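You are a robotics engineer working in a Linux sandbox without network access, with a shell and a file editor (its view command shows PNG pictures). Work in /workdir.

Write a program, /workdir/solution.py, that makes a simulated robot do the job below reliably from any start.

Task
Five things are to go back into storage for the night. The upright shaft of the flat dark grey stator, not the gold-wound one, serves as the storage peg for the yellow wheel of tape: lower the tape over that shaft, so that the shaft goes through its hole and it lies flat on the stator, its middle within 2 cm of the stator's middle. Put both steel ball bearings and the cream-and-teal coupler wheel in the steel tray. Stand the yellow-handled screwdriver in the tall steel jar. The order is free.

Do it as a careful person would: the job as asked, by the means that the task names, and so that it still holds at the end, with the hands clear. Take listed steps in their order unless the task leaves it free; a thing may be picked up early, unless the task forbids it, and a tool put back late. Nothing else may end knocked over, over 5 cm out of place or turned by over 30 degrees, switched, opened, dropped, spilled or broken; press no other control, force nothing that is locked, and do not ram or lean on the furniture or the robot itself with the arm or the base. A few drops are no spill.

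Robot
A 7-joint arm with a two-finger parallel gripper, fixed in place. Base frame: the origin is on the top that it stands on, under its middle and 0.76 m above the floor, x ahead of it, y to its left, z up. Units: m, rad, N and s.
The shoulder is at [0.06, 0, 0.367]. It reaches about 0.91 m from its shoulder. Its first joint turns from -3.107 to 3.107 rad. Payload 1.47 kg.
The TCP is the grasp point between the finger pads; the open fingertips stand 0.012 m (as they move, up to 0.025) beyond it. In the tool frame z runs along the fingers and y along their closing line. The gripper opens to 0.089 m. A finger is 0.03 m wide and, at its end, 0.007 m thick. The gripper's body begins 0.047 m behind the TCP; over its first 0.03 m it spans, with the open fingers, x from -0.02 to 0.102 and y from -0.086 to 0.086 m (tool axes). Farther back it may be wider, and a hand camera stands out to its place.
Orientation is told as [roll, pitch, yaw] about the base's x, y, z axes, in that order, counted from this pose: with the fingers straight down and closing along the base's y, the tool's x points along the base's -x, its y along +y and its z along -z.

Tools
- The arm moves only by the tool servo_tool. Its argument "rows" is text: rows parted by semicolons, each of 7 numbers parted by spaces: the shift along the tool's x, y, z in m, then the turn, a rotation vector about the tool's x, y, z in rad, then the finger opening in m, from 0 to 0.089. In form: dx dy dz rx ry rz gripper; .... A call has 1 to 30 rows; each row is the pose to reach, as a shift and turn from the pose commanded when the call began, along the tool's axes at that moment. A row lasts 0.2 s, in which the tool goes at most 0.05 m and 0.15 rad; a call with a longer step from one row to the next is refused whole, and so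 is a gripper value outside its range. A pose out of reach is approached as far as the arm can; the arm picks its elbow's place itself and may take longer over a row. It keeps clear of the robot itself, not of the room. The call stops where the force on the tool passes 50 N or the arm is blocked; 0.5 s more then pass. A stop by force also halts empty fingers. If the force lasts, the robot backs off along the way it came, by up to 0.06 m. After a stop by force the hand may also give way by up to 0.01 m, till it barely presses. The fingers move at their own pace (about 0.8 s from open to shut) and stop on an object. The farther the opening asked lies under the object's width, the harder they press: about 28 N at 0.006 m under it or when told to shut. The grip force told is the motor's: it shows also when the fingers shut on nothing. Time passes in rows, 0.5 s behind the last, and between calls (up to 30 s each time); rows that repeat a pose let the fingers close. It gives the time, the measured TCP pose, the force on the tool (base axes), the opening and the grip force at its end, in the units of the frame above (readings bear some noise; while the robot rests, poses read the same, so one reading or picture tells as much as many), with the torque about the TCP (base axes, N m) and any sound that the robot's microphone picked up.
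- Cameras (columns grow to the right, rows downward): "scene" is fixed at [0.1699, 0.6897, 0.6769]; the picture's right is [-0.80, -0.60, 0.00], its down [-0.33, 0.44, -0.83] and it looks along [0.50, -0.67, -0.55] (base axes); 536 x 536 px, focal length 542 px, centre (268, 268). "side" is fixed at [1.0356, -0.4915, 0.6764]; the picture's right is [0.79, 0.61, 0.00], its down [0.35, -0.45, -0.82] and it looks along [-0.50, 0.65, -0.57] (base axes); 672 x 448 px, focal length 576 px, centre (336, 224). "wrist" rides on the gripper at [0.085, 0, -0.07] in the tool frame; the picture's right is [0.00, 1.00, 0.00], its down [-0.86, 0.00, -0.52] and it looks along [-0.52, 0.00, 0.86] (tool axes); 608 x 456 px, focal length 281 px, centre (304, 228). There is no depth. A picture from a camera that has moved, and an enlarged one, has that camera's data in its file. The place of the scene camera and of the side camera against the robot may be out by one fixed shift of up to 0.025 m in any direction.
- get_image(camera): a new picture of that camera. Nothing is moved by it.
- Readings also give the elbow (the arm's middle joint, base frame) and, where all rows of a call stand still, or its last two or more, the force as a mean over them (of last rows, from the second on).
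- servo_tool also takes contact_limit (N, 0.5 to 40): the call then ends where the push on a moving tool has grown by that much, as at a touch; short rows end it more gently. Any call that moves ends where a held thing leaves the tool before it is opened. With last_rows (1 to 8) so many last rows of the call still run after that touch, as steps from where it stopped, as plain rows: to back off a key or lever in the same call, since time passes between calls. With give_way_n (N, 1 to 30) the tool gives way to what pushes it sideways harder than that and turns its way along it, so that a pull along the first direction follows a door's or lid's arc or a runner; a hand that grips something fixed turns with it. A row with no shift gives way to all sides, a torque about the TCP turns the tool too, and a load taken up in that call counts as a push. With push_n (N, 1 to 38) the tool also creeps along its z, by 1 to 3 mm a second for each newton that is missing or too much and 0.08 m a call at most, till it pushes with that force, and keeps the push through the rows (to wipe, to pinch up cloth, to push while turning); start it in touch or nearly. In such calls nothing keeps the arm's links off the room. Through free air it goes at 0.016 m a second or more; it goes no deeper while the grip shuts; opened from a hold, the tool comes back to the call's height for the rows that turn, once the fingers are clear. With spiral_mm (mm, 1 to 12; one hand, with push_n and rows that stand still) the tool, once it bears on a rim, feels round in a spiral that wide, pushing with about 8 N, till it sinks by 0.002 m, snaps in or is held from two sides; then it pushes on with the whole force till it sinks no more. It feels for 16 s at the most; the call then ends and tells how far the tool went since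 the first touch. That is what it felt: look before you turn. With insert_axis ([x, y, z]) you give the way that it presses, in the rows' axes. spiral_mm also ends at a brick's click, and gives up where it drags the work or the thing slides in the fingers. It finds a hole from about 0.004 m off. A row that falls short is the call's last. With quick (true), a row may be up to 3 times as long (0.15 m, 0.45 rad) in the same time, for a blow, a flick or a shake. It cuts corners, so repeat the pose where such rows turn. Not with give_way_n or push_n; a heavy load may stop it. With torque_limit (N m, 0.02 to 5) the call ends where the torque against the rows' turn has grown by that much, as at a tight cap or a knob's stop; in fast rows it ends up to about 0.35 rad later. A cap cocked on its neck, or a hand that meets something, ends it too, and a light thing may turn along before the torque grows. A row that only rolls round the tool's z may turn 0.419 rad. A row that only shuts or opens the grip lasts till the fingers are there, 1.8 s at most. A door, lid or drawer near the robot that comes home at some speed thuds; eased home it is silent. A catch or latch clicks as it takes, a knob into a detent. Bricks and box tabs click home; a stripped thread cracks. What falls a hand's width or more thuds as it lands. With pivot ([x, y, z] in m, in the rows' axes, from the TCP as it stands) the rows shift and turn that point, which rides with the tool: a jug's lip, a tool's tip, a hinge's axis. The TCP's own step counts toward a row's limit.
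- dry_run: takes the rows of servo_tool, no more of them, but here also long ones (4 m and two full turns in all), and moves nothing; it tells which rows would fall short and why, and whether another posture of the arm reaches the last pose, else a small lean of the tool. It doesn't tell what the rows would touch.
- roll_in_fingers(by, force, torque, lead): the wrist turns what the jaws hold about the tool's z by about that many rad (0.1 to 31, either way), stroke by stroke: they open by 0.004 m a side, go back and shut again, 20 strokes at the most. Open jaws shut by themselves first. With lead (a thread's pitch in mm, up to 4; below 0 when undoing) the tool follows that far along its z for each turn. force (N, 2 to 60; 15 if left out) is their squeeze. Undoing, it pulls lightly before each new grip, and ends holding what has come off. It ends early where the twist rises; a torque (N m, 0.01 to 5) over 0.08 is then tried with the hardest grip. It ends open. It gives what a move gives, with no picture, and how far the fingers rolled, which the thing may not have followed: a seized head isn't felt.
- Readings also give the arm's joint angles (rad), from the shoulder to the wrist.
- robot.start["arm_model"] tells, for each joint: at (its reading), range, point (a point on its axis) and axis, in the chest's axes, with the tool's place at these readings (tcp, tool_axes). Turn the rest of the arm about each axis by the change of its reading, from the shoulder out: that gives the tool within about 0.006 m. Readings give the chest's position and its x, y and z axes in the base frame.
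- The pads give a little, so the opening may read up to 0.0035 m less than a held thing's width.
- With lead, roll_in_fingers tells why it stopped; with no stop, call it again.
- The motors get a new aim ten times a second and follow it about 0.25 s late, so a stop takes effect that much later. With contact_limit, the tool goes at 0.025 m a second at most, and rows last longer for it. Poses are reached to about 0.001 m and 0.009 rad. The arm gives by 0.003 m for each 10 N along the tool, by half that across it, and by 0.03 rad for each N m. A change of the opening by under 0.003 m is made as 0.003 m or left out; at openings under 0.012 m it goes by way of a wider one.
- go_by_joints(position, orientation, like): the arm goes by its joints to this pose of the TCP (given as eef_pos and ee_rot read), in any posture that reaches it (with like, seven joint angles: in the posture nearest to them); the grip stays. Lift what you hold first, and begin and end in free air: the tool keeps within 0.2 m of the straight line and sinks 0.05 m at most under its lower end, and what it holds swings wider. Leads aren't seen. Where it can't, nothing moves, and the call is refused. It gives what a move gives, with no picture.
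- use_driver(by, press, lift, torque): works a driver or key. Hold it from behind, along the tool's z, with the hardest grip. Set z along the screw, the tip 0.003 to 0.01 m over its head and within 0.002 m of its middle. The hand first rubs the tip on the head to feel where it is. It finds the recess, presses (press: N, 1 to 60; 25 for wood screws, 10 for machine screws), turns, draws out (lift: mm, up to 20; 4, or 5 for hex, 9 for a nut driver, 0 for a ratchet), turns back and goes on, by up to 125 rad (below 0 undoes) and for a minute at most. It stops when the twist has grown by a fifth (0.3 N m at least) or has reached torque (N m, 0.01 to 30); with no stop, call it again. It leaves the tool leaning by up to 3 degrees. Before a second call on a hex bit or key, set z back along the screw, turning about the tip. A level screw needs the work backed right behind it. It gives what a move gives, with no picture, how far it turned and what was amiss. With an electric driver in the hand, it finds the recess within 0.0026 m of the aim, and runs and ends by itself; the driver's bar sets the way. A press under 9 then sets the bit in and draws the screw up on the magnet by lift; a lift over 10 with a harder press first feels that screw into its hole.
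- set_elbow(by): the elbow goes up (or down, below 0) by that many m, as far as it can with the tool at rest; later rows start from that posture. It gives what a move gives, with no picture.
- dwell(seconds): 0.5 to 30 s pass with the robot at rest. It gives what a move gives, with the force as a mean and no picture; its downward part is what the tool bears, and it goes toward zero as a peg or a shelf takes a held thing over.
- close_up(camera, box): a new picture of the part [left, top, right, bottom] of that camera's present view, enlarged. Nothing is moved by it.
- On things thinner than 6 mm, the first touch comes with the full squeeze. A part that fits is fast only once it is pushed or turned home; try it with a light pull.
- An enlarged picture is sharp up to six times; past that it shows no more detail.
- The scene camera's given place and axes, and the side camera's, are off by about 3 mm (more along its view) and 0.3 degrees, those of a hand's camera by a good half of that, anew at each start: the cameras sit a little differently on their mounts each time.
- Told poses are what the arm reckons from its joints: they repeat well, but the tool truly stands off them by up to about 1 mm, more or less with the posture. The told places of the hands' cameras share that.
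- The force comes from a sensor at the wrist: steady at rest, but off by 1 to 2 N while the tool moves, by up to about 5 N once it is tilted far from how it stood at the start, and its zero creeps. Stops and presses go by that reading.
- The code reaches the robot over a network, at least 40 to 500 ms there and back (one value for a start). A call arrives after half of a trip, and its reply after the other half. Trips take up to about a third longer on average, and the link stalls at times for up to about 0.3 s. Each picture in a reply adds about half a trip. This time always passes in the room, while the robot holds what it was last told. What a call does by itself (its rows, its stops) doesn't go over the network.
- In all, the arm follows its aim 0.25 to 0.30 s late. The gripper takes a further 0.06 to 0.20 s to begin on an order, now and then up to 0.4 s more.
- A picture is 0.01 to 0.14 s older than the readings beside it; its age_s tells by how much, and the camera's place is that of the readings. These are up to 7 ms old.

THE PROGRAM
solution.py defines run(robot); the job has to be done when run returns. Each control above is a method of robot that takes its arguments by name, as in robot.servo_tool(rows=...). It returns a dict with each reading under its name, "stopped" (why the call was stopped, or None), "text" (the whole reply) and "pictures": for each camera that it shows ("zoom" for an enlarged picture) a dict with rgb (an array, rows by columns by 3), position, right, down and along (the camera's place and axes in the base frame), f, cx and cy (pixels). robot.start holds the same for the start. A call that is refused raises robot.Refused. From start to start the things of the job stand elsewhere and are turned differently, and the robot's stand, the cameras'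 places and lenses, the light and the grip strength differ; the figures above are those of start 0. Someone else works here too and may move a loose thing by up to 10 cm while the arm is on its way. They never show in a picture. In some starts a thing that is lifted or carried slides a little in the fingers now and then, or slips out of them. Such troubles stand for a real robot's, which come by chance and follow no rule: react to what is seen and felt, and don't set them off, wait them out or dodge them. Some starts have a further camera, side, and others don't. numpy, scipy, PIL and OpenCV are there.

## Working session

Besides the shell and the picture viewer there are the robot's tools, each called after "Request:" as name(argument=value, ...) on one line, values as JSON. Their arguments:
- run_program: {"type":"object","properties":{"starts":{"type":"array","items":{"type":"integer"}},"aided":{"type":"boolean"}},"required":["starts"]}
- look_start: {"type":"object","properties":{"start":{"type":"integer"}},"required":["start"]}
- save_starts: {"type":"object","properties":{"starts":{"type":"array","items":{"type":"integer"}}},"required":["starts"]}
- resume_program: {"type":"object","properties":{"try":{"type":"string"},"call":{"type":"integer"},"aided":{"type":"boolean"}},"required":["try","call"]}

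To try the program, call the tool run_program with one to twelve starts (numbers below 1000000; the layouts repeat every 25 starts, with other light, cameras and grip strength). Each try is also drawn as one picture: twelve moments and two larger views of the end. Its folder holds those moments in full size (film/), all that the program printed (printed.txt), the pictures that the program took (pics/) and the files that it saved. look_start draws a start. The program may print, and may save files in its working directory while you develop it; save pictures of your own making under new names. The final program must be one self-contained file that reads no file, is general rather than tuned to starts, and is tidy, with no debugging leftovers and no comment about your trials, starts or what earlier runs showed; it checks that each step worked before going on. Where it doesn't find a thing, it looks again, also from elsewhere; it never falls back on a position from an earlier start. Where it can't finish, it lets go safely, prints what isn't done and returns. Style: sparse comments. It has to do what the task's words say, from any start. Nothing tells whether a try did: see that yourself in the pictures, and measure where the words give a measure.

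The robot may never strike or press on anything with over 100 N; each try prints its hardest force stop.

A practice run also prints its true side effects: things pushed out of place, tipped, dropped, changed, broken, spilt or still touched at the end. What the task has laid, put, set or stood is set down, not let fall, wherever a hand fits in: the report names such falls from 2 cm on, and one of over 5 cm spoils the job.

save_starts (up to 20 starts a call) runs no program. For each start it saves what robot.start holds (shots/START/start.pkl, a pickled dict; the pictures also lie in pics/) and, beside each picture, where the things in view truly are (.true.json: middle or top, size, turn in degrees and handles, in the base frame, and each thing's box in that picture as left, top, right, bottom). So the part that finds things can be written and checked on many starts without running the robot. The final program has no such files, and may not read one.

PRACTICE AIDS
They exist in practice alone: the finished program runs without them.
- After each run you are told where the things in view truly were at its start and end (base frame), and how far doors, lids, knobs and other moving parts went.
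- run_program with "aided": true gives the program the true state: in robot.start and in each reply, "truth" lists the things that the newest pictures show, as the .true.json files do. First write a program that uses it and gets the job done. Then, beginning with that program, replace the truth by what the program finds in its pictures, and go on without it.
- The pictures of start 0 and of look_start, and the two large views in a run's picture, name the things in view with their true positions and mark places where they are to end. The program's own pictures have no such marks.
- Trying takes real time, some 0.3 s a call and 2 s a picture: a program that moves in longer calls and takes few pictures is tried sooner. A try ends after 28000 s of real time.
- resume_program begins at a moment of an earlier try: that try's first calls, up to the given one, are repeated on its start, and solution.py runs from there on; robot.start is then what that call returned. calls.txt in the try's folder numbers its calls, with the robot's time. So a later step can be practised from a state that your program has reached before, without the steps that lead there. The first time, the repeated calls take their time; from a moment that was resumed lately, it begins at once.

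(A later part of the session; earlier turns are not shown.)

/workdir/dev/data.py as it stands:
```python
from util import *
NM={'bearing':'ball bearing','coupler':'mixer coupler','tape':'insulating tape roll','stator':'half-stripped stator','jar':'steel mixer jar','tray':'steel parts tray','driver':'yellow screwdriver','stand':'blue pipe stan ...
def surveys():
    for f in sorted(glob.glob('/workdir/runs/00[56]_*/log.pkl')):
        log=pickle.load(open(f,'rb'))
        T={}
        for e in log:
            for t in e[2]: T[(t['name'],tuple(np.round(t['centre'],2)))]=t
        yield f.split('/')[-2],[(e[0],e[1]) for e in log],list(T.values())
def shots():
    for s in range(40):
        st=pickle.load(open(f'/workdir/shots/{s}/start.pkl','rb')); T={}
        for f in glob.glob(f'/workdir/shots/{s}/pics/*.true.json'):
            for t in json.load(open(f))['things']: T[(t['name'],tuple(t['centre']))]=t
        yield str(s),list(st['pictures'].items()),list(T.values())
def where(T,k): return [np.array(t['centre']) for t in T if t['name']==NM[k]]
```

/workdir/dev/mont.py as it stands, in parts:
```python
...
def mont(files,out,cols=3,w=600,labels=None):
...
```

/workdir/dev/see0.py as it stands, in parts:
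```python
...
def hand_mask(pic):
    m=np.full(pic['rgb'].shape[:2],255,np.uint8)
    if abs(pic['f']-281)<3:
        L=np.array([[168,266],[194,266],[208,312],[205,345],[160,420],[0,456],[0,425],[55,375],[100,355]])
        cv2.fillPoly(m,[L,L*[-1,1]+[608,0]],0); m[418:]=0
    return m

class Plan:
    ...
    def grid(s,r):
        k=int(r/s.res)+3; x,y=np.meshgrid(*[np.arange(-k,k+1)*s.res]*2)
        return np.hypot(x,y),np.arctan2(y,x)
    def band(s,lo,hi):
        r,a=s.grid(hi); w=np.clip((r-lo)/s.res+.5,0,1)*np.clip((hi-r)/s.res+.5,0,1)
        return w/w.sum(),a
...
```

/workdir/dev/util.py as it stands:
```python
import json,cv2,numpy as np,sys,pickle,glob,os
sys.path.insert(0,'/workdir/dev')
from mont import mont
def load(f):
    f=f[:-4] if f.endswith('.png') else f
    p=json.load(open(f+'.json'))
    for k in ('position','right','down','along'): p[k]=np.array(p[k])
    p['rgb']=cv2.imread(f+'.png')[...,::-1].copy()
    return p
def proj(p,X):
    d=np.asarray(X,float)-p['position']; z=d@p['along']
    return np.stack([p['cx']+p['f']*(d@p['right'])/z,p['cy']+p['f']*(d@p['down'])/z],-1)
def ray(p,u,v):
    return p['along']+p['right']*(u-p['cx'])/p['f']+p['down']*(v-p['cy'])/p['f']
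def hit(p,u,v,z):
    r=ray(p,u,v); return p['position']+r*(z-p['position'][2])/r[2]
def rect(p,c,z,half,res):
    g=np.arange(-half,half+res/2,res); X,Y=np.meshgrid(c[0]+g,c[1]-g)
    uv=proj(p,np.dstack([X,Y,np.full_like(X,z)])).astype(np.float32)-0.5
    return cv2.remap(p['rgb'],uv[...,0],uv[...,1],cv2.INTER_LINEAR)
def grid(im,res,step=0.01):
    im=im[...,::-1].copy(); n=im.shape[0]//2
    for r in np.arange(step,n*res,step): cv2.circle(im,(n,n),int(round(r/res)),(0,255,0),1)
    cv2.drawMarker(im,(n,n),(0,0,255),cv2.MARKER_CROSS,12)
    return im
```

```bash
cd /workdir; cat > dev/m3.py <<'E'
from data import *
from scipy.spatial.transform import Rotation as Rot
S={n:(p,T) for n,p,T in surveys()}
pics,T=S['006_start28']
def sq(im,res,step=0.02):
    im=im[...,::-1].copy(); n=im.shape[0]//2; o=im.copy()
    for r in np.arange(0,n*res,step):
        for s in (-1,1):
            k=n+s*int(round(r/res)); cv2.line(o,(k,0),(k,2*n),(0,255,0),1); cv2.line(o,(0,k),(2*n,k),(0,255,0),1)
    return cv2.addWeighted(im,0.7,o,0.3,0)
ims=[]
def rr(p,c,z,half,res,ang):
    g=np.arange(-half,half+res/2,res); X,Y=np.meshgrid(g,-g); ca,sa=np.cos(ang),np.sin(ang)
    uv=proj(p,np.dstack([c[0]+X*ca-Y*sa,c[1]+X*sa+Y*ca,np.full_like(X,z)])).astype(np.float32)-0.5
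    return cv2.remap(p['rgb'],uv[...,0],uv[...,1],cv2.INTER_CUBIC)
ims.append(sq(rr(pics[3][1],where(T,'driver')[0],0.009,0.15,0.15/280,np.radians(-20)),0.15/280))
ims.append(sq(rect(pics[4][1],where(T,'tray')[0],0.035,0.13,0.13/280),0.13/280))
ims.append(grid(rect(pics[5][1],where(T,'jar')[0],0.122,0.07,0.07/280),0.07/280))
ims.append(grid(rect(pics[5][1],where(T,'stand')[0]+[0,0.006,0],0.142,0.1,0.1/280),0.1/280))
p=S['006_start39'][0][0][1]
ims.append(sq(rect(p,(0,0),0.10,0.28,0.001),0.001,0.05))
ims.append(sq(rect(p,(0,0),0.07,0.28,0.001),0.001,0.05))
mont(ims,'v/a.png',3,561)
# hand, on the plane through the tool
R='runs/003_start0/pics/'
ims=[]
z=load(R+'048_zoom'); 
print(proj(z,[0.569,0.166,0.01]),proj(z,[0.717,0.129,0.018]),z['rgb'].shape)
def plane(p,o,u,v,half,res):
    g=np.arange(-half,half+res/2,res); X,Y=np.meshgrid(g,-g)
    uv=proj(p,np.array(o)+X[...,None]*np.array(u)+Y[...,None]*np.array(v)).astype(np.float32)-0.5
    return cv2.remap(p['rgb'],uv[...,0],uv[...,1],cv2.INTER_CUBIC)
print(hit(z,223*672/560,(419-373)*672/560,0.01),hit(z,433*672/560,(567-373)*672/560,0.018))
E
python3 dev/m3.py
```

```text
[236.95577811  67.28684499] [485.52636092 246.36512375] (448, 672, 3)
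[0.57475859 0.18108434 0.01      ] [0.72368364 0.14397438 0.018     ]
```

View /workdir/v/a.png

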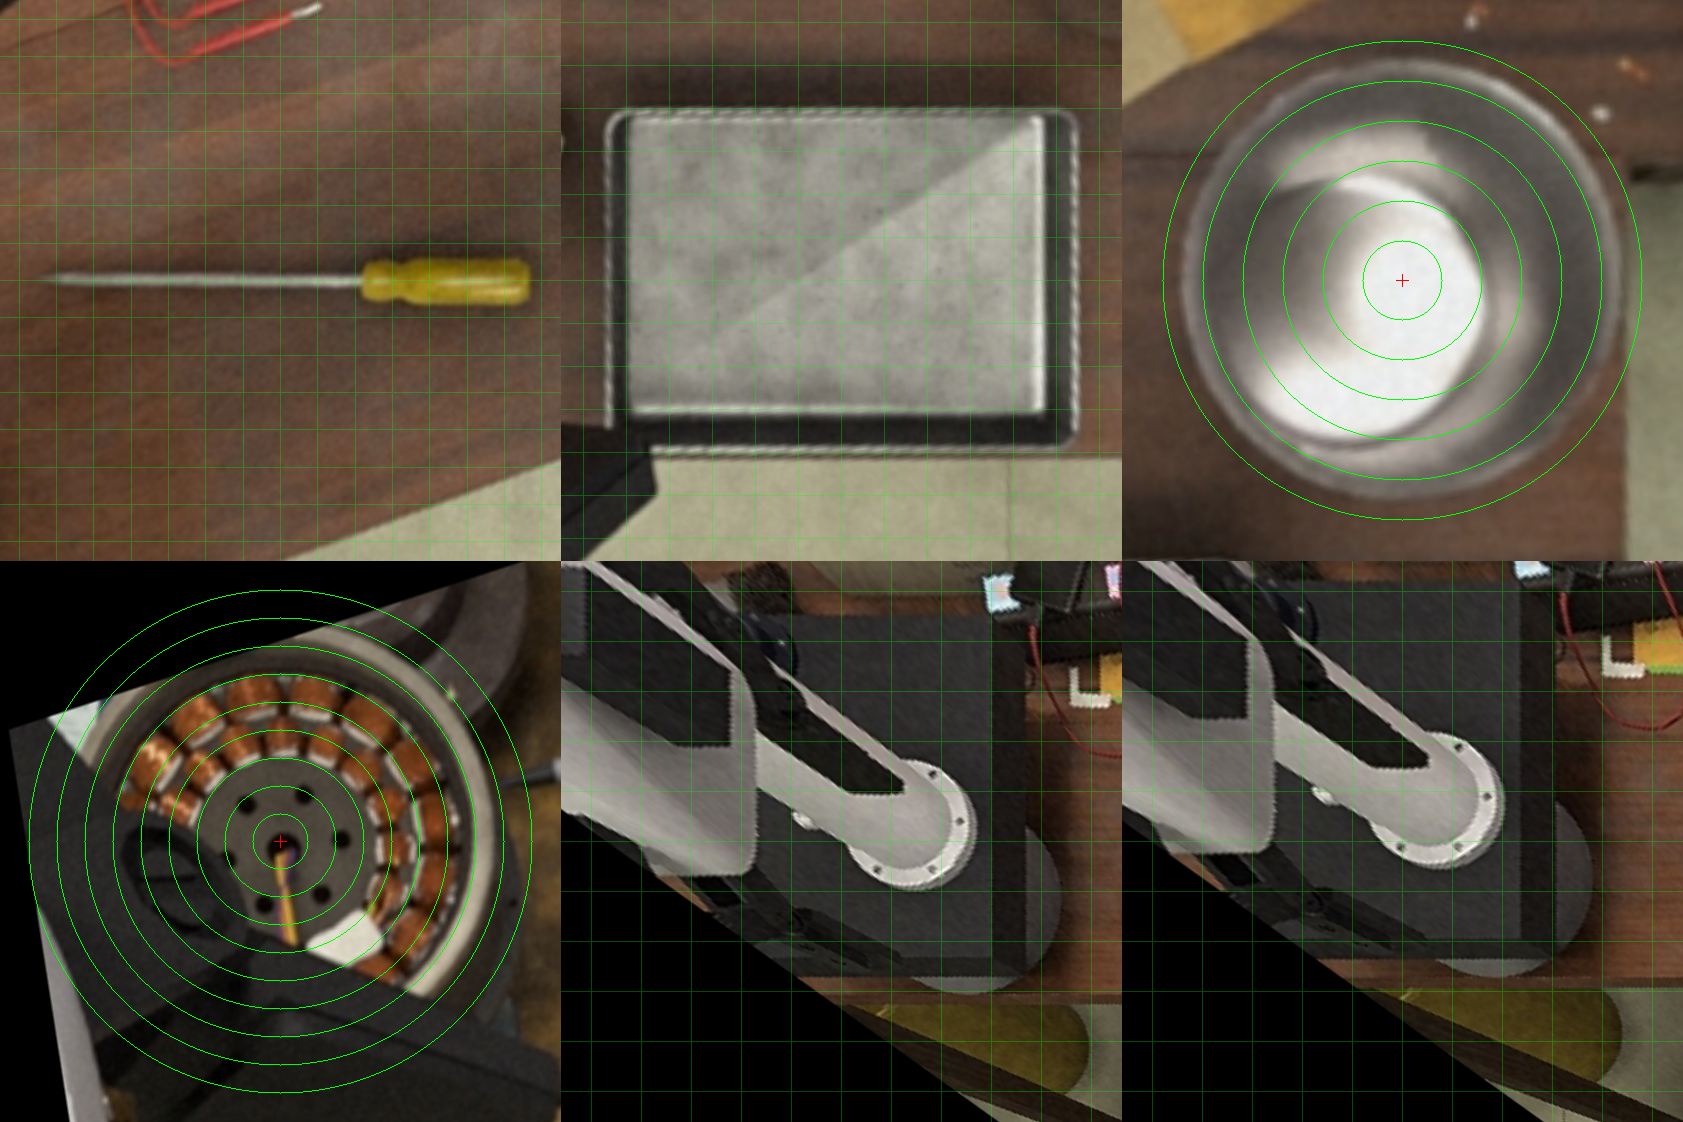

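```bash
cd /workdir; cat > dev/m4.py <<'E'
from data import *
R='runs/003_start0/pics/'
def box(x0,x1,y0,y1,z0,z1): return np.array([[x,y,z] for x in (x0,x1) for y in (y0,y1) for z in (z0,z1)])
E=[(0,1),(0,2),(0,4),(1,3),(1,5),(2,3),(2,6),(3,7),(4,5),(4,6),(5,7),(6,7)]
B=[box(-.03,.03,-.055,.055,-.15,-.047),box(-.06,-.03,-.02,.02,-.11,-.065),box(.072,.102,-.014,.014,-.095,-.068),box(-.015,.015,.0445,.0515,-.025,.012),box(-.015,.015,-.0515,-.0445,-.025,.012),box(-.015,.015,.04,.086,-.075,-.047),box(-.015,.015,-.086,-.04,-.075,-.047)]
from scipy.spatial.transform import Rotation as Rot
ims=[]
for f,pos,yaw in [('042_zoom',[0.5201,-0.0297,0.0606],1.572),('046_zoom',[0.5182,-0.0295,0.0605],-0.867)]:
    p=load(R+f); p['position']=p['position']+[-0.006,-0.015,0]
    Rm=Rot.from_euler('z',yaw).as_matrix()@np.diag([-1,1,-1.])
    im=cv2.resize(p['rgb'][...,::-1],None,fx=3,fy=3,interpolation=cv2.INTER_CUBIC)
    for b in B:
        uv=(proj(p,b@Rm.T+pos)*3).astype(int)
        for i,j in E: cv2.line(im,tuple(uv[i]),tuple(uv[j]),(0,255,0),1)
    ims.append(im[300:1150,650:1500])
mont(ims,'v/a.png',2,750)
E
python3 dev/m4.py
```

```text
(no output)
```

View /workdir/v/a.png

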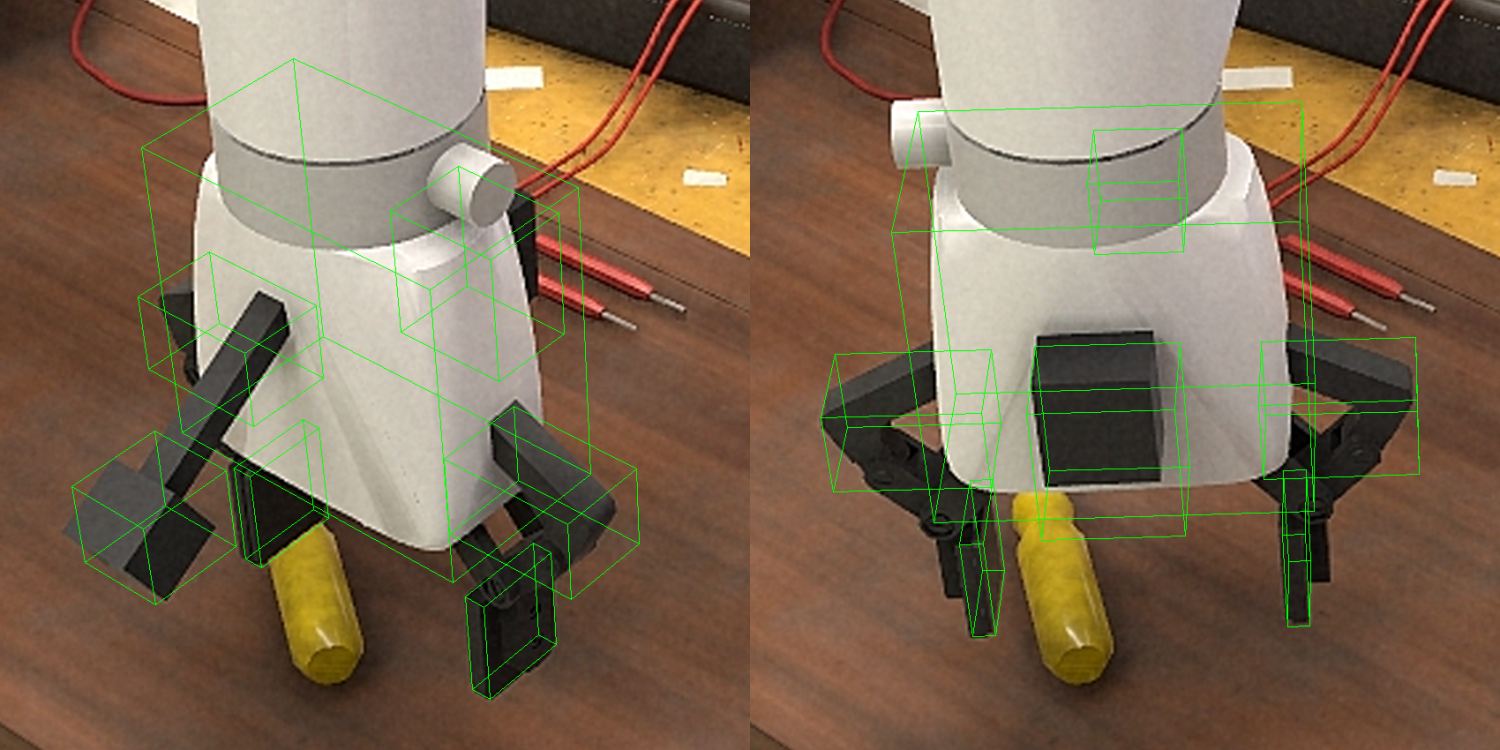

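```bash
cd /workdir; mkdir -p src; cat > src/a_head.py <<'E'
"""Night storage: tape over the stator's shaft, bearings and coupler in the tray, screwdriver in the jar."""

from dataclasses import dataclass
from itertools import product

import cv2
import numpy as np
from scipy.ndimage import map_coordinates
from scipy.spatial.transform import Rotation

SHOULDER = np.array([0.06, 0.0, 0.367])
UP = np.array([0.0, 0.0, 1.0])
OPEN = 0.089

# Sizes of the things, in m.
TOP = {"bearing": 0.010, "coupler": 0.026, "tape": 0.018, "driver": 0.011,
       "stator": 0.021, "tray": 0.035, "jar": 0.122, "stand": 0.142}
RADIUS = {"bearing": 0.0158, "coupler": 0.0255, "tape": 0.0257, "driver": 0.0115,
          "stator": 0.062, "jar": 0.055, "stand": 0.078}
TRAY_HALF = np.array([0.109, 0.079])
TRAY_FLOOR = 0.002
SHAFT_TOP, SHAFT_RADIUS = 0.067, 0.008
JAR_MOUTH, JAR_FOOT, JAR_FLOOR = 0.049, 0.044, 0.003
HANDLE, DRIVER_LENGTH, BLADE_RADIUS = 0.090, 0.269, 0.0033


class Trouble(Exception):
    """A step did not work; the bench has to be looked at again."""


@dataclass(eq=False)
class Thing:
    """A thing as seen. The driver's xy is its handle's middle and its angle points to the tip."""
    kind: str
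    xy: np.ndarray
    angle: float = 0.0
    score: float = 1.0
    base: float = 0.0

    @property
    def top(self):
        return self.base + TOP[self.kind]


def wrap(angle):
    return (angle + np.pi) % (2 * np.pi) - np.pi


def unit(angle):
    return np.stack([np.cos(angle), np.sin(angle)], -1)


def turn2(points, angle):
    c, s = np.cos(angle), np.sin(angle)
    return np.asarray(points) @ np.array([[c, s], [-s, c]])


def dist(a, b):
    return float(np.linalg.norm(np.asarray(a) - b))


def azimuth(point):
    return np.arctan2(point[1] - SHOULDER[1], point[0] - SHOULDER[0])


def ramp(x, zero, one):
    return np.clip((x - zero) / (one - zero), 0, 1)

E
cat > src/b_see.py <<'E'

# ---------------------------------------------------------------- seeing

class Picture:
    """A camera picture in log colours, with a mask of what the hand does not hide."""

    def __init__(self, data, hidden=()):
        self.position = np.asarray(data["position"], float)
        lens = np.array([[data["f"], 0, data["cx"] - 0.5], [0, data["f"], data["cy"] - 0.5], [0, 0, 1]])
        self.matrix = lens @ np.array([data["right"], data["down"], data["along"]])
        self.focal = data["f"]
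        self.log = np.log(np.asarray(data["rgb"], np.float32) + 12)
        self.free = np.ones(self.log.shape[:2], np.float32)
        for corners in hidden:
            cv2.fillConvexPoly(self.free, cv2.convexHull(self.project(corners).astype(np.int32)), 0)

    def project(self, points):
        p = (np.asarray(points) - self.position) @ self.matrix.T
        return p[..., :2] / np.maximum(p[..., 2:], 1e-3)

    def sample(self, channel, points):
        uv = self.project(points)
        return map_coordinates(channel, [uv[..., 1], uv[..., 0]], order=1, mode="constant")

    def shows(self, points):
        return self.sample(self.free, points) > 0.99


def yellowness(log):
    return 2.5 * log[..., 1] - log[..., 2] - 1.5 * log[..., 0]


def circle(radius):
    """An outline: rows of x, y and the direction of the outward normal."""
    a = np.linspace(0, 2 * np.pi, 160, endpoint=False)
    return np.c_[radius * unit(a), a]


def edge(start, end):
    """A straight outline whose normal points to the right of its way."""
    way = np.subtract(end, start)
    points = np.linspace(start, end, int(np.hypot(*way) / 0.001) + 2)
    return np.c_[points, np.full(len(points), np.arctan2(-way[0], way[1]))]


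def rails(x0, x1, half):
    return np.r_[edge((x0, -half), (x1, -half)), edge((x1, half), (x0, half))]


def box_outline(hx, hy, corner):
    return np.r_[rails(corner - hx, hx - corner, hy),
                 edge((hx, corner - hy), (hx, hy - corner)), edge((-hx, hy - corner), (-hx, corner - hy))]


class Plan:
    """A picture redrawn from straight above, true to scale at height z."""

    def __init__(self, picture, z, middle, half, cell):
        n = int(half / cell)
        self.cell, self.origin = cell, np.asarray(middle[:2]) - n * cell
        warp = picture.matrix @ np.array([[cell, 0, 0], [0, cell, 0], np.r_[self.origin, z] - picture.position]).T
        pixel = dist(np.r_[middle[:2], z], picture.position) / picture.focal
        log = cv2.GaussianBlur(picture.log, (0, 0), 0.45 * cell / pixel) if cell > pixel else picture.log
        size, flags = (2 * n + 1,) * 2, cv2.WARP_INVERSE_MAP | cv2.INTER_LINEAR
        self.log = cv2.warpPerspective(log, warp, size, flags=flags, borderMode=cv2.BORDER_REPLICATE)
        steps = np.arange(size[0])
        ahead = warp[2, 0] * steps + warp[2, 1] * steps[:, None] + warp[2, 2] > 0.02
        self.seen = ((cv2.warpPerspective(picture.free, warp, size, flags=flags) > 0.99) & ahead).astype(np.float32)
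        self.blur = float(np.clip(0.6 * pixel / cell, 1.0, 2.0))

    @staticmethod
    def correlate(image, kernel):
        return cv2.filter2D(image, -1, kernel.astype(np.float32), borderType=cv2.BORDER_CONSTANT)

    def kernel(self, points, weights):
        k = int(np.abs(points).max() / self.cell) + 2
        at = points / self.cell + k
        low = np.floor(at).astype(int)
        out = np.zeros((2 * k + 1, 2 * k + 1))
        for step in product((0, 1), repeat=2):
            share = np.prod(1 - np.abs(at - low - step), axis=1)
            np.add.at(out, (low[:, 1] + step[1], low[:, 0] + step[0]), share * weights / len(points))
        return out

    def mean(self, image, points, least=0.9):
        """Mean of the image over the visible points, at every place; fades where too few are visible."""
        kernel = self.kernel(points, 1.0)
        seen = self.seen if image.ndim == 2 else self.seen[..., None]
        share = self.correlate(self.seen, kernel)
        return self.correlate(image * seen, kernel) / np.maximum(share, least).reshape(seen.shape)

    def colour(self, inner, outer):
        """Mean red-over-green and green-over-blue of a ring about every place."""
        ring = np.concatenate([circle(r)[:, :2] for r in np.linspace(inner, outer, 6)])
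        mean = self.mean(self.log, ring, 0.2)
        return mean[..., 0] - mean[..., 1], mean[..., 1] - mean[..., 2]

    def gradient(self, channel):
        smooth = cv2.GaussianBlur(channel, (0, 0), self.blur)
        return cv2.Sobel(smooth, -1, 1, 0) / 8, cv2.Sobel(smooth, -1, 0, 1) / 8

    def slopes(self, channel):
        """Unit vectors that point to the lower values of a channel."""
        gx, gy = self.gradient(channel)
        scale = -self.seen / np.sqrt(gx * gx + gy * gy + (0.03 / self.blur) ** 2)
        return gx * scale, gy * scale, 1

    def edges(self):
        """Edge directions at doubled angle, so that it doesn't matter which side is brighter."""
        gx, gy = self.gradient(self.log)
        a, b, power = (cv2.GaussianBlur(v.mean(2), (0, 0), 0.8 * self.blur)
                       for v in (gx * gx - gy * gy, 2 * gx * gy, gx * gx + gy * gy))
        scale = self.seen / (power + (0.025 / self.blur) ** 2)
        return a * scale, b * scale, 2

    def match(self, field, outline, angle=0.0, least=0.9):
        """How well the field agrees with an outline's normals, from -1 to 1, at every place."""
        fx, fy, order = field
        points, normals = turn2(outline[:, :2], angle), order * (outline[:, 2] + angle)
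        total = (self.correlate(fx, self.kernel(points, np.cos(normals)))
                 + self.correlate(fy, self.kernel(points, np.sin(normals))))
        return total / np.maximum(self.correlate(self.seen, self.kernel(points, 1.0)), least)

    def peaks(self, score, least, apart):
        score = score.copy()
        k = max(2, int(0.003 / self.cell))
        while True:
            row, col = np.unravel_index(score.argmax(), score.shape)
            best = float(score[row, col])
            if best < least:
                return
            rows, cols = np.mgrid[max(row - k, 0):min(row + k + 1, score.shape[0]),
                                  max(col - k, 0):min(col + k + 1, score.shape[1])]
            weight = np.maximum(score[rows, cols] - 0.93 * best, 0)
            at = np.array([(cols * weight).sum(), (rows * weight).sum()]) / weight.sum()
            yield best, self.origin + at * self.cell, (row, col)
            cv2.circle(score, (int(col), int(row)), int(apart / self.cell), 0, -1)


def greyness(plan, inner, outer, limit):
    red, green = plan.colour(inner, outer)
    return ramp(np.maximum(np.abs(red), np.abs(green)), limit + 0.1, limit)


def score_bearing(plan, _):
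    slopes = plan.slopes(plan.log[..., 2])
    rim = np.maximum(plan.match(slopes, circle(0.0155)), plan.match(plan.edges(), circle(0.0155)))
    yield np.minimum(rim, -plan.match(slopes, circle(0.0058))) * greyness(plan, 0.0085, 0.013, 0.15)


def score_coupler(plan, _):
    slopes = plan.slopes(plan.log[..., 1])
    rim = np.maximum(plan.match(slopes, circle(0.0253)), 1.15 * plan.match(plan.edges(), circle(0.0253)))
    red, green = plan.colour(0.012, 0.021)
    cream = ramp(np.abs(red), 0.22, 0.12) * ramp(np.abs(green - 0.1), 0.26, 0.18)
    yield np.minimum(rim, -plan.match(slopes, circle(0.0087))) * cream


def score_tape(plan, _):
    slopes = plan.slopes(plan.log[..., 1])
    rim = np.maximum(plan.match(slopes, circle(0.0257)), plan.match(plan.edges(), circle(0.0257)))
    red, green = plan.colour(0.0205, 0.024)
    yield np.minimum(rim, -plan.match(slopes, circle(0.0172))) * ramp(green - red, 0.08, 0.2)


def score_stator(plan, _):
    """The flat stator has 14 dark slots in a grey ring."""
    ring = np.concatenate([circle(r) for r in np.linspace(0.048, 0.057, 8)])
    points, blue = ring[:, :2], plan.log[..., 2]
    mean = plan.mean(blue, points, 0.3)
    spread = np.sqrt(np.maximum(plan.mean(blue * blue, points, 0.3) - mean * mean, 0)) + 0.03
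    share = np.maximum(plan.correlate(plan.seen, plan.kernel(points, 1.0)), 0.7)
    waves = []
    for weights in unit(14 * ring[:, 2]).T:
        kernel = plan.kernel(points, weights)
        waves.append(plan.correlate(blue * plan.seen, kernel) - mean * plan.correlate(plan.seen, kernel))
    grey = greyness(plan, 0.048, 0.057, 0.25) * greyness(plan, 0.012, 0.028, 0.2)
    yield 2 * np.hypot(*waves) / share / spread * grey


def score_jar(plan, _):
    yield 1.1 * plan.match(plan.edges(), circle(0.0545), least=0.7) * greyness(plan, 0.01, 0.046, 0.13)


def score_stand(plan, _):
    """The gold-wound stator on its stand: copper coils inside a bright rim."""
    slopes = plan.slopes(plan.log[..., 1])
    rim = plan.match(slopes, circle(0.077), least=0.55) - plan.match(slopes, circle(0.069), least=0.55)
    yield 0.55 * rim * ramp(plan.colour(0.036, 0.057)[0], 0.15, 0.25)


def score_tray(plan, angles):
    edges, outline = plan.edges(), box_outline(*TRAY_HALF, 0.012)
    grey = greyness(plan, 0.01, 0.06, 0.13)
    for angle in angles:
        yield 1.05 * plan.match(edges, outline, angle, least=0.6) * grey


def score_driver(plan, angles):
    yellow, edges = plan.slopes(yellowness(plan.log)), plan.edges()
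    handle = np.r_[rails(-0.041, 0.018, 0.0113), rails(0.026, 0.043, 0.0095),
                   edge((-0.045, 0.008), (-0.045, -0.008)), edge((0.045, -0.008), (0.045, 0.008))]
    blade = rails(0.05, 0.19, BLADE_RADIUS)
    gate = ramp(plan.mean(yellowness(plan.log), circle(0.005)[:, :2]), 0.05, 0.2)
    for angle in angles:
        yield (0.65 * plan.match(yellow, handle, angle) + 0.35 * plan.match(edges, blade, angle, least=0.15)) * gate


# Scorer, cell size, the shape's extent, the angle after which it repeats, and the least score.
FINDERS = {"bearing": (score_bearing, 0.001, 0.02, 0, 0.78), "coupler": (score_coupler, 0.0015, 0.03, 0, 0.75),
           "tape": (score_tape, 0.0012, 0.03, 0, 0.75), "stator": (score_stator, 0.0015, 0.065, 0, 0.7),
           "jar": (score_jar, 0.002, 0.06, 0, 0.7), "stand": (score_stand, 0.003, 0.085, 0, 0.65),
           "tray": (score_tray, 0.004, 0.14, np.pi, 0.7), "driver": (score_driver, 0.003, 0.2, 2 * np.pi, 0.7)}


def search(picture, kind, middle, half, base, cell, angles, least):
    scorer, _, extent, _, _ = FINDERS[kind]
    plan = Plan(picture, base + TOP[kind], middle, half + extent, cell)
    maps = np.array(list(scorer(plan, angles)))
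    return [Thing(kind, xy, angles[maps[:, row, col].argmax()], score, base)
            for score, xy, (row, col) in plan.peaks(maps.max(0), least, 0.03)
            if np.abs(xy - middle[:2]).max() <= half]


def find(picture, kind, middle, half, base=0.0):
    """All things of a kind within `half` of `middle` that stand at height `base`, the best first."""
    _, cell, _, period, least = FINDERS[kind]
    if not period:
        return search(picture, kind, middle, half, base, cell, [0.0], least)
    found = []
    for rough in search(picture, kind, middle, half, base, cell, np.arange(0, period, 0.08), 0.85 * least)[:3]:
        angles = rough.angle + np.linspace(-0.06, 0.06, 13)
        found += search(picture, kind, rough.xy, 0.012, base, 0.0015, angles, least)[:1]
    return sorted(found, key=lambda thing: -thing.score)


def flats_angle(picture, coupler):
    """The direction of one of the flats of the coupler's eight-sided top."""
    a = np.linspace(0, 2 * np.pi, 96, endpoint=False)
    rings = [np.c_[coupler.xy + r * unit(a), np.full(len(a), coupler.top)] for r in (0.0248, 0.0256, 0.0264)]
    colours = np.array([[picture.sample(picture.log[..., c], ring) for c in range(3)] for ring in rings])
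    inside = np.c_[coupler.xy + 0.018 * unit(a), np.full(len(a), coupler.top)]
    cream = np.array([np.median(picture.sample(picture.log[..., c], inside)) for c in range(3)])
    off = np.tanh(np.abs(colours - cream[:, None]).sum(1) / 0.5).mean(0)
    return float(np.angle((off * np.exp(8j * a)).sum()) / 8)

E
cat > dev/ev1.py <<'E'
from data import *
import time
exec(open('/workdir/src/a_head.py').read()+open('/workdir/src/b_see.py').read())
from see0 import hand_mask
mode=sys.argv[1]
for kind in sys.argv[2:]:
    pos=[];neg=[];miss=[];t0=time.time();n=0;nf=[]
    f=list(FINDERS[kind]); thr=f[4]; f[4]=thr-0.15; FINDERS[kind]=tuple(f)
    for name,pics,T in (surveys() if mode=='s' else shots()):
        got=0
        for i,(c,p) in enumerate(pics):
            if mode=='s' and (c!='wrist' or i<3): continue
            if mode!='s' and c!='scene': continue
            P=Picture(p); P.free=(hand_mask(p)>0).astype(np.float32); n+=1
            R=find(P,kind,p['position'] if mode=='s' else np.array([0.5,-0.1]),0.45 if mode=='s' else 0.6)
            W=where(T,kind)
            if kind=='driver':
                t=[t for t in T if t['name']==NM[kind]][0]; ang=np.radians(t['yaw']+90); W=[np.r_[W[0][:2]-0.0895*unit(ang),0]]
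            if kind=='tray': ang=np.radians([t for t in T if t['name']==NM[kind]][0]['yaw']+90)
            for r in R:
                e=min(dist(r.xy,w[:2]) for w in W)
                da=wrap((r.angle-ang)*(2 if kind=='tray' else 1))/(2 if kind=='tray' else 1) if kind in('tray','driver') else 0
                if e<(0.02 if mode=='s' else 0.06): pos.append((r.score,e*1000,abs(np.degrees(da)))); got+=r.score>thr
                else: neg.append((round(r.score,2),name,i,np.round(r.xy,2).tolist()))
        nf.append(got)
    pos=np.array(pos)
    print(kind,'thr',thr,'found per start',''.join(map(str,nf)),'time %.2f'%((time.time()-t0)/n))
    print('   score/err/ang pct',np.round(np.percentile(pos,[0,10,50,100],axis=0).T,2).tolist())
    print('   neg',sorted(neg,reverse=True)[:4])
E
(python3 dev/ev1.py s bearing coupler tape stator jar stand > v/o1 2>&1 & python3 dev/ev1.py s tray driver > v/o2 2>&1; wait); cat v/o1 v/o2
```

```text
bearing thr 0.78 found per start 34445454434263 time 0.51
   score/err/ang pct [[0.63, 0.98, 0.99, 0.99], [0.1, 0.3, 1.75, 7.43], [0.0, 0.0, 0.0, 0.0]]
   neg [(0.74, '006_start38', 3, [0.38, 0.36]), (0.72, '006_start33', 3, [0.44, 0.06]), (0.72, '006_start32', 3, [0.38, 0.36]), (0.71, '006_start36', 3, [0.38, 0.36])]
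coupler thr 0.75 found per start 13222122222321 time 0.22
   score/err/ang pct [[0.63, 0.77, 0.99, 0.99], [0.35, 0.56, 2.08, 4.27], [0.0, 0.0, 0.0, 0.0]]
   neg [(0.72, '006_start31', 5, [0.62, 0.15]), (0.72, '006_start28', 5, [0.62, 0.15]), (0.71, '006_start30', 4, [0.51, 0.11]), (0.69, '006_start33', 3, [0.44, 0.05])]
tape thr 0.75 found per start 12333323132322 time 0.37
   score/err/ang pct [[0.72, 0.96, 0.98, 0.99], [0.11, 0.48, 2.29, 5.01], [0.0, 0.0, 0.0, 0.0]]
   neg []
stator thr 0.7 found per start 12111111212221 time 0.31
   score/err/ang pct [[0.6, 0.65, 0.98, 1.0], [0.03, 1.32, 2.91, 5.08], [0.0, 0.0, 0.0, 0.0]]
   neg [(0.58, '006_start30', 4, [0.71, 0.54])]
jar thr 0.7 found per start 22222222222222 time 0.12
   score/err/ang pct [[0.7, 0.88, 0.92, 0.98], [0.88, 1.52, 3.94, 7.84], [0.0, 0.0, 0.0, 0.0]]
   neg [(0.77, '006_start30', 3, [0.55, 0.37]), (0.76, '006_start28', 3, [0.55, 0.37]), (0.76, '006_start25', 3, [0.59, 0.37]), (0.73, '006_start34', 4, [0.65, 0.37])]
stand thr 0.65 found per start 22222222212222 time 0.08
   score/err/ang pct [[0.62, 0.74, 0.99, 1.07], [2.58, 3.78, 6.4, 11.48], [0.0, 0.0, 0.0, 0.0]]
   neg []
tray thr 0.7 found per start 32332223232223 time 0.87
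   score/err/ang pct [[0.7, 0.74, 1.0, 1.02], [0.17, 1.03, 2.83, 9.18], [0.0, 0.0, 0.16, 1.56]]
   neg [(0.76, '006_start30', 3, [0.69, 0.02]), (0.73, '006_start29', 5, [0.84, -0.01]), (0.72, '006_start29', 4, [0.83, -0.01]), (0.71, '006_start26', 3, [0.72, 0.02])]
driver thr 0.7 found per start 12211112212222 time 4.24
   score/err/ang pct [[0.57, 0.62, 0.97, 0.98], [0.2, 0.67, 1.99, 9.84], [0.14, 0.14, 0.14, 179.93]]
   neg [(0.81, '006_start36', 5, [1.21, 0.15]), (0.79, '006_start38', 5, [1.21, 0.15]), (0.79, '006_start34', 5, [1.21, 0.16]), (0.78, '006_start36', 4, [0.49, 0.01])]
```

```bash
cd /workdir; python3 - <<'E'
s=open('src/b_see.py').read()
a=s.index('def greyness'); b=s.index('def score_bearing')
s=s[:a]+'''def greyness(plan, inner, outer, limit):
    tint = np.abs(np.diff(cv2.GaussianBlur(plan.log, (0, 0), 1.0), axis=2)).max(2)
    return ramp(plan.mean(tint, band(inner, outer), 0.2), limit + 0.1, limit)


'''+s[b:]
s=s.replace('''        ring = np.concatenate([circle(r)[:, :2] for r in np.linspace(inner, outer, 6)])
        mean = self.mean(self.log, ring, 0.2)
''','''        mean = self.mean(self.log, band(inner, outer), 0.2)
''')
s=s.replace('''def edge(start''','''def band(inner, outer):
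    return np.concatenate([circle(r)[:, :2] for r in np.linspace(inner, outer, 8)])


def edge(start''')
s=s.replace('''    ring = np.concatenate([circle(r) for r in np.linspace(0.048, 0.057, 8)])
    points, blue = ring[:, :2], plan.log[..., 2]
''','''    points, blue = band(0.048, 0.057), plan.log[..., 2]
''').replace("unit(14 * ring[:, 2]).T","unit(14 * np.arctan2(points[:, 1], points[:, 0])).T")
s=s.replace("grey = greyness(plan, 0.048, 0.057, 0.25) * greyness(plan, 0.012, 0.028, 0.2)","grey = greyness(plan, 0.048, 0.057, 0.3) * greyness(plan, 0.012, 0.028, 0.3)")
a=s.index('def score_driver'); b=s.index('def flats_angle')
s=s[:a]+'''def score_handle(plan, angles):
    yellow = yellowness(plan.log)
    slopes, gate = plan.slopes(yellow), ramp(plan.mean(yellow, band(0.002, 0.007)), 0.12, 0.28)
    outline = np.r_[rails(-0.041, 0.018, 0.0113), rails(0.026, 0.043, 0.0095),
                    edge((-0.045, 0.008), (-0.045, -0.008)), edge((0.045, -0.008), (0.045, 0.008))]
    for angle in angles:
        yield plan.match(slopes, outline, angle) * gate


def score_driver(plan, angles):
    edges, blade = plan.edges(), rails(0.05, 0.19, BLADE_RADIUS)
    for angle, handle in zip(angles, score_handle(plan, angles)):
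        yield handle * (0.6 + 0.4 * plan.match(edges, blade, angle, least=0.15))


# For each kind: its scorer, the plan's cell size, the shape's extent and the least score.
FINDERS = {"bearing": (score_bearing, 0.001, 0.02, 0.84), "coupler": (score_coupler, 0.0015, 0.03, 0.8),
           "tape": (score_tape, 0.0012, 0.03, 0.8), "stator": (score_stator, 0.0015, 0.065, 0.72),
           "jar": (score_jar, 0.002, 0.06, 0.76), "stand": (score_stand, 0.003, 0.085, 0.65),
           "tray": (score_tray, 0.0015, 0.14, 0.8), "driver": (score_driver, 0.0015, 0.2, 0.78)}
# Shapes that are not round are first searched coarsely, over half a turn.
ROUGH = {"tray": (score_tray, 0.004, 0.14, 0.65), "driver": (score_handle, 0.003, 0.05, 0.65)}


def search(picture, kind, finder, middle, half, base, angles=(0.0,)):
    scorer, cell, extent, least = finder
    plan = Plan(picture, base + TOP[kind], middle, half + extent, cell)
    maps = np.array(list(scorer(plan, angles)))
    return [Thing(kind, xy, angles[maps[:, row, col].argmax()], score, base)
            for score, xy, (row, col) in plan.peaks(maps.max(0), least, 0.03)
            if np.abs(xy - middle[:2]).max() <= half]


def find(picture, kind, middle, half, base=0.0):
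    """All things of a kind within `half` of `middle` that stand at height `base`, the best first."""
    if kind not in ROUGH:
        return search(picture, kind, FINDERS[kind], middle, half, base)
    found = []
    for rough in search(picture, kind, ROUGH[kind], middle, half, base, np.arange(0, np.pi, 0.08))[:3]:
        angles = rough.angle + np.linspace(-0.07, 0.07, 11)
        if kind == "driver":
            angles = np.r_[angles, angles + np.pi]
        found += search(picture, kind, FINDERS[kind], rough.xy, 0.015, base, angles)[:1]
    return sorted(found, key=lambda thing: -thing.score)


'''+s[b:]
open('src/b_see.py','w').write(s)
s=open('dev/ev1.py').read().replace("thr=f[4]; f[4]=thr-0.15","thr=f[3]; f[3]=thr-0.12")
open('dev/ev1.py','w').write(s)
E
(python3 dev/ev1.py s bearing coupler tape stator jar stand > v/o1 2>&1 & python3 dev/ev1.py s tray driver > v/o2 2>&1; wait); cat v/o1 v/o2
(python3 dev/ev1.py c coupler tape stator > v/o1 2>&1 & python3 dev/ev1.py c tray driver > v/o2 2>&1; wait); cat v/o1 v/o2
```

```text
bearing thr 0.84 found per start 34445454434263 time 0.52
   score/err/ang pct [[0.84, 0.98, 0.99, 0.99], [0.1, 0.29, 1.74, 4.28], [0.0, 0.0, 0.0, 0.0]]
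   neg [(0.74, '006_start38', 3, [0.38, 0.36]), (0.72, '006_start32', 3, [0.38, 0.36])]
coupler thr 0.8 found per start 03222122222311 time 0.24
   score/err/ang pct [[0.7, 0.78, 0.99, 0.99], [0.35, 0.54, 2.03, 4.27], [0.0, 0.0, 0.0, 0.0]]
   neg [(0.72, '006_start31', 5, [0.62, 0.15]), (0.72, '006_start28', 5, [0.62, 0.15]), (0.71, '006_start30', 4, [0.51, 0.11]), (0.69, '006_start33', 3, [0.44, 0.05])]
tape thr 0.8 found per start 12333323132322 time 0.41
   score/err/ang pct [[0.72, 0.96, 0.98, 0.99], [0.11, 0.48, 2.29, 5.01], [0.0, 0.0, 0.0, 0.0]]
   neg []
stator thr 0.72 found per start 12111111212221 time 0.28
   score/err/ang pct [[0.6, 0.93, 0.98, 1.0], [0.03, 1.31, 2.98, 5.08], [0.0, 0.0, 0.0, 0.0]]
   neg []
jar thr 0.76 found per start 22222222122222 time 0.10
   score/err/ang pct [[0.7, 0.88, 0.92, 0.98], [0.88, 1.52, 3.94, 7.84], [0.0, 0.0, 0.0, 0.0]]
   neg []
stand thr 0.65 found per start 22222222212222 time 0.07
   score/err/ang pct [[0.62, 0.74, 0.99, 1.07], [2.58, 3.78, 6.4, 11.48], [0.0, 0.0, 0.0, 0.0]]
   neg []
tray thr 0.8 found per start 22232222232222 time 0.78
   score/err/ang pct [[0.7, 0.74, 1.0, 1.02], [0.18, 1.04, 2.94, 9.18], [0.0, 0.0, 0.16, 1.44]]
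   neg [(0.76, '006_start30', 3, [0.69, 0.02]), (0.73, '006_start29', 5, [0.84, -0.01]), (0.72, '006_start29', 4, [0.83, -0.01]), (0.71, '006_start26', 3, [0.72, 0.02])]
driver thr 0.78 found per start 12211112212222 time 2.26
   score/err/ang pct [[0.95, 0.96, 0.96, 0.97], [0.13, 0.68, 1.71, 4.61], [0.37, 0.37, 0.37, 1.18]]
   neg [(0.75, '006_start36', 5, [1.21, 0.15]), (0.72, '006_start34', 5, [1.21, 0.16]), (0.71, '006_start38', 5, [1.21, 0.15]), (0.69, '005_start2', 6, [1.2, 0.14])]
coupler thr 0.8 found per start 1111111111111111111111111111111111111111 time 0.42
   score/err/ang pct [[0.96, 0.99, 0.99, 0.99], [3.44, 9.82, 15.21, 23.8], [0.0, 0.0, 0.0, 0.0]]
   neg [(0.68, '17', 0, [0.31, 0.35]), (0.68, '12', 0, [0.38, 0.05])]
tape thr 0.8 found per start 1111111111111111111111111111111111111111 time 0.67
   score/err/ang pct [[0.9, 0.95, 0.98, 0.99], [3.4, 9.82, 15.16, 23.62], [0.0, 0.0, 0.0, 0.0]]
   neg []
stator thr 0.72 found per start 1111111111111111111111111111111111111111 time 0.51
   score/err/ang pct [[0.81, 0.9, 0.97, 1.07], [2.05, 9.81, 15.66, 24.96], [0.0, 0.0, 0.0, 0.0]]
   neg [(0.65, '37', 0, [0.62, 0.41])]
tray thr 0.8 found per start 1111211211211111121222221110111211111113 time 1.53
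   score/err/ang pct [[0.69, 0.74, 0.97, 1.02], [3.65, 10.07, 17.95, 51.54], [0.0, 0.0, 0.44, 1.6]]
   neg [(0.73, '23', 0, [0.01, 0.18]), (0.71, '19', 0, [-0.02, 0.21])]
driver thr 0.78 found per start 1111111111111111111111111111111111111111 time 2.73
   score/err/ang pct [[0.66, 0.68, 0.94, 0.96], [3.82, 10.84, 15.75, 46.79], [0.14, 0.4, 1.19, 2.61]]
   neg [(0.76, '12', 0, [0.94, 0.21]), (0.73, '8', 0, [1.08, 0.22]), (0.73, '8', 0, [1.04, 0.19]), (0.71, '33', 0, [1.08, 0.23])]
```

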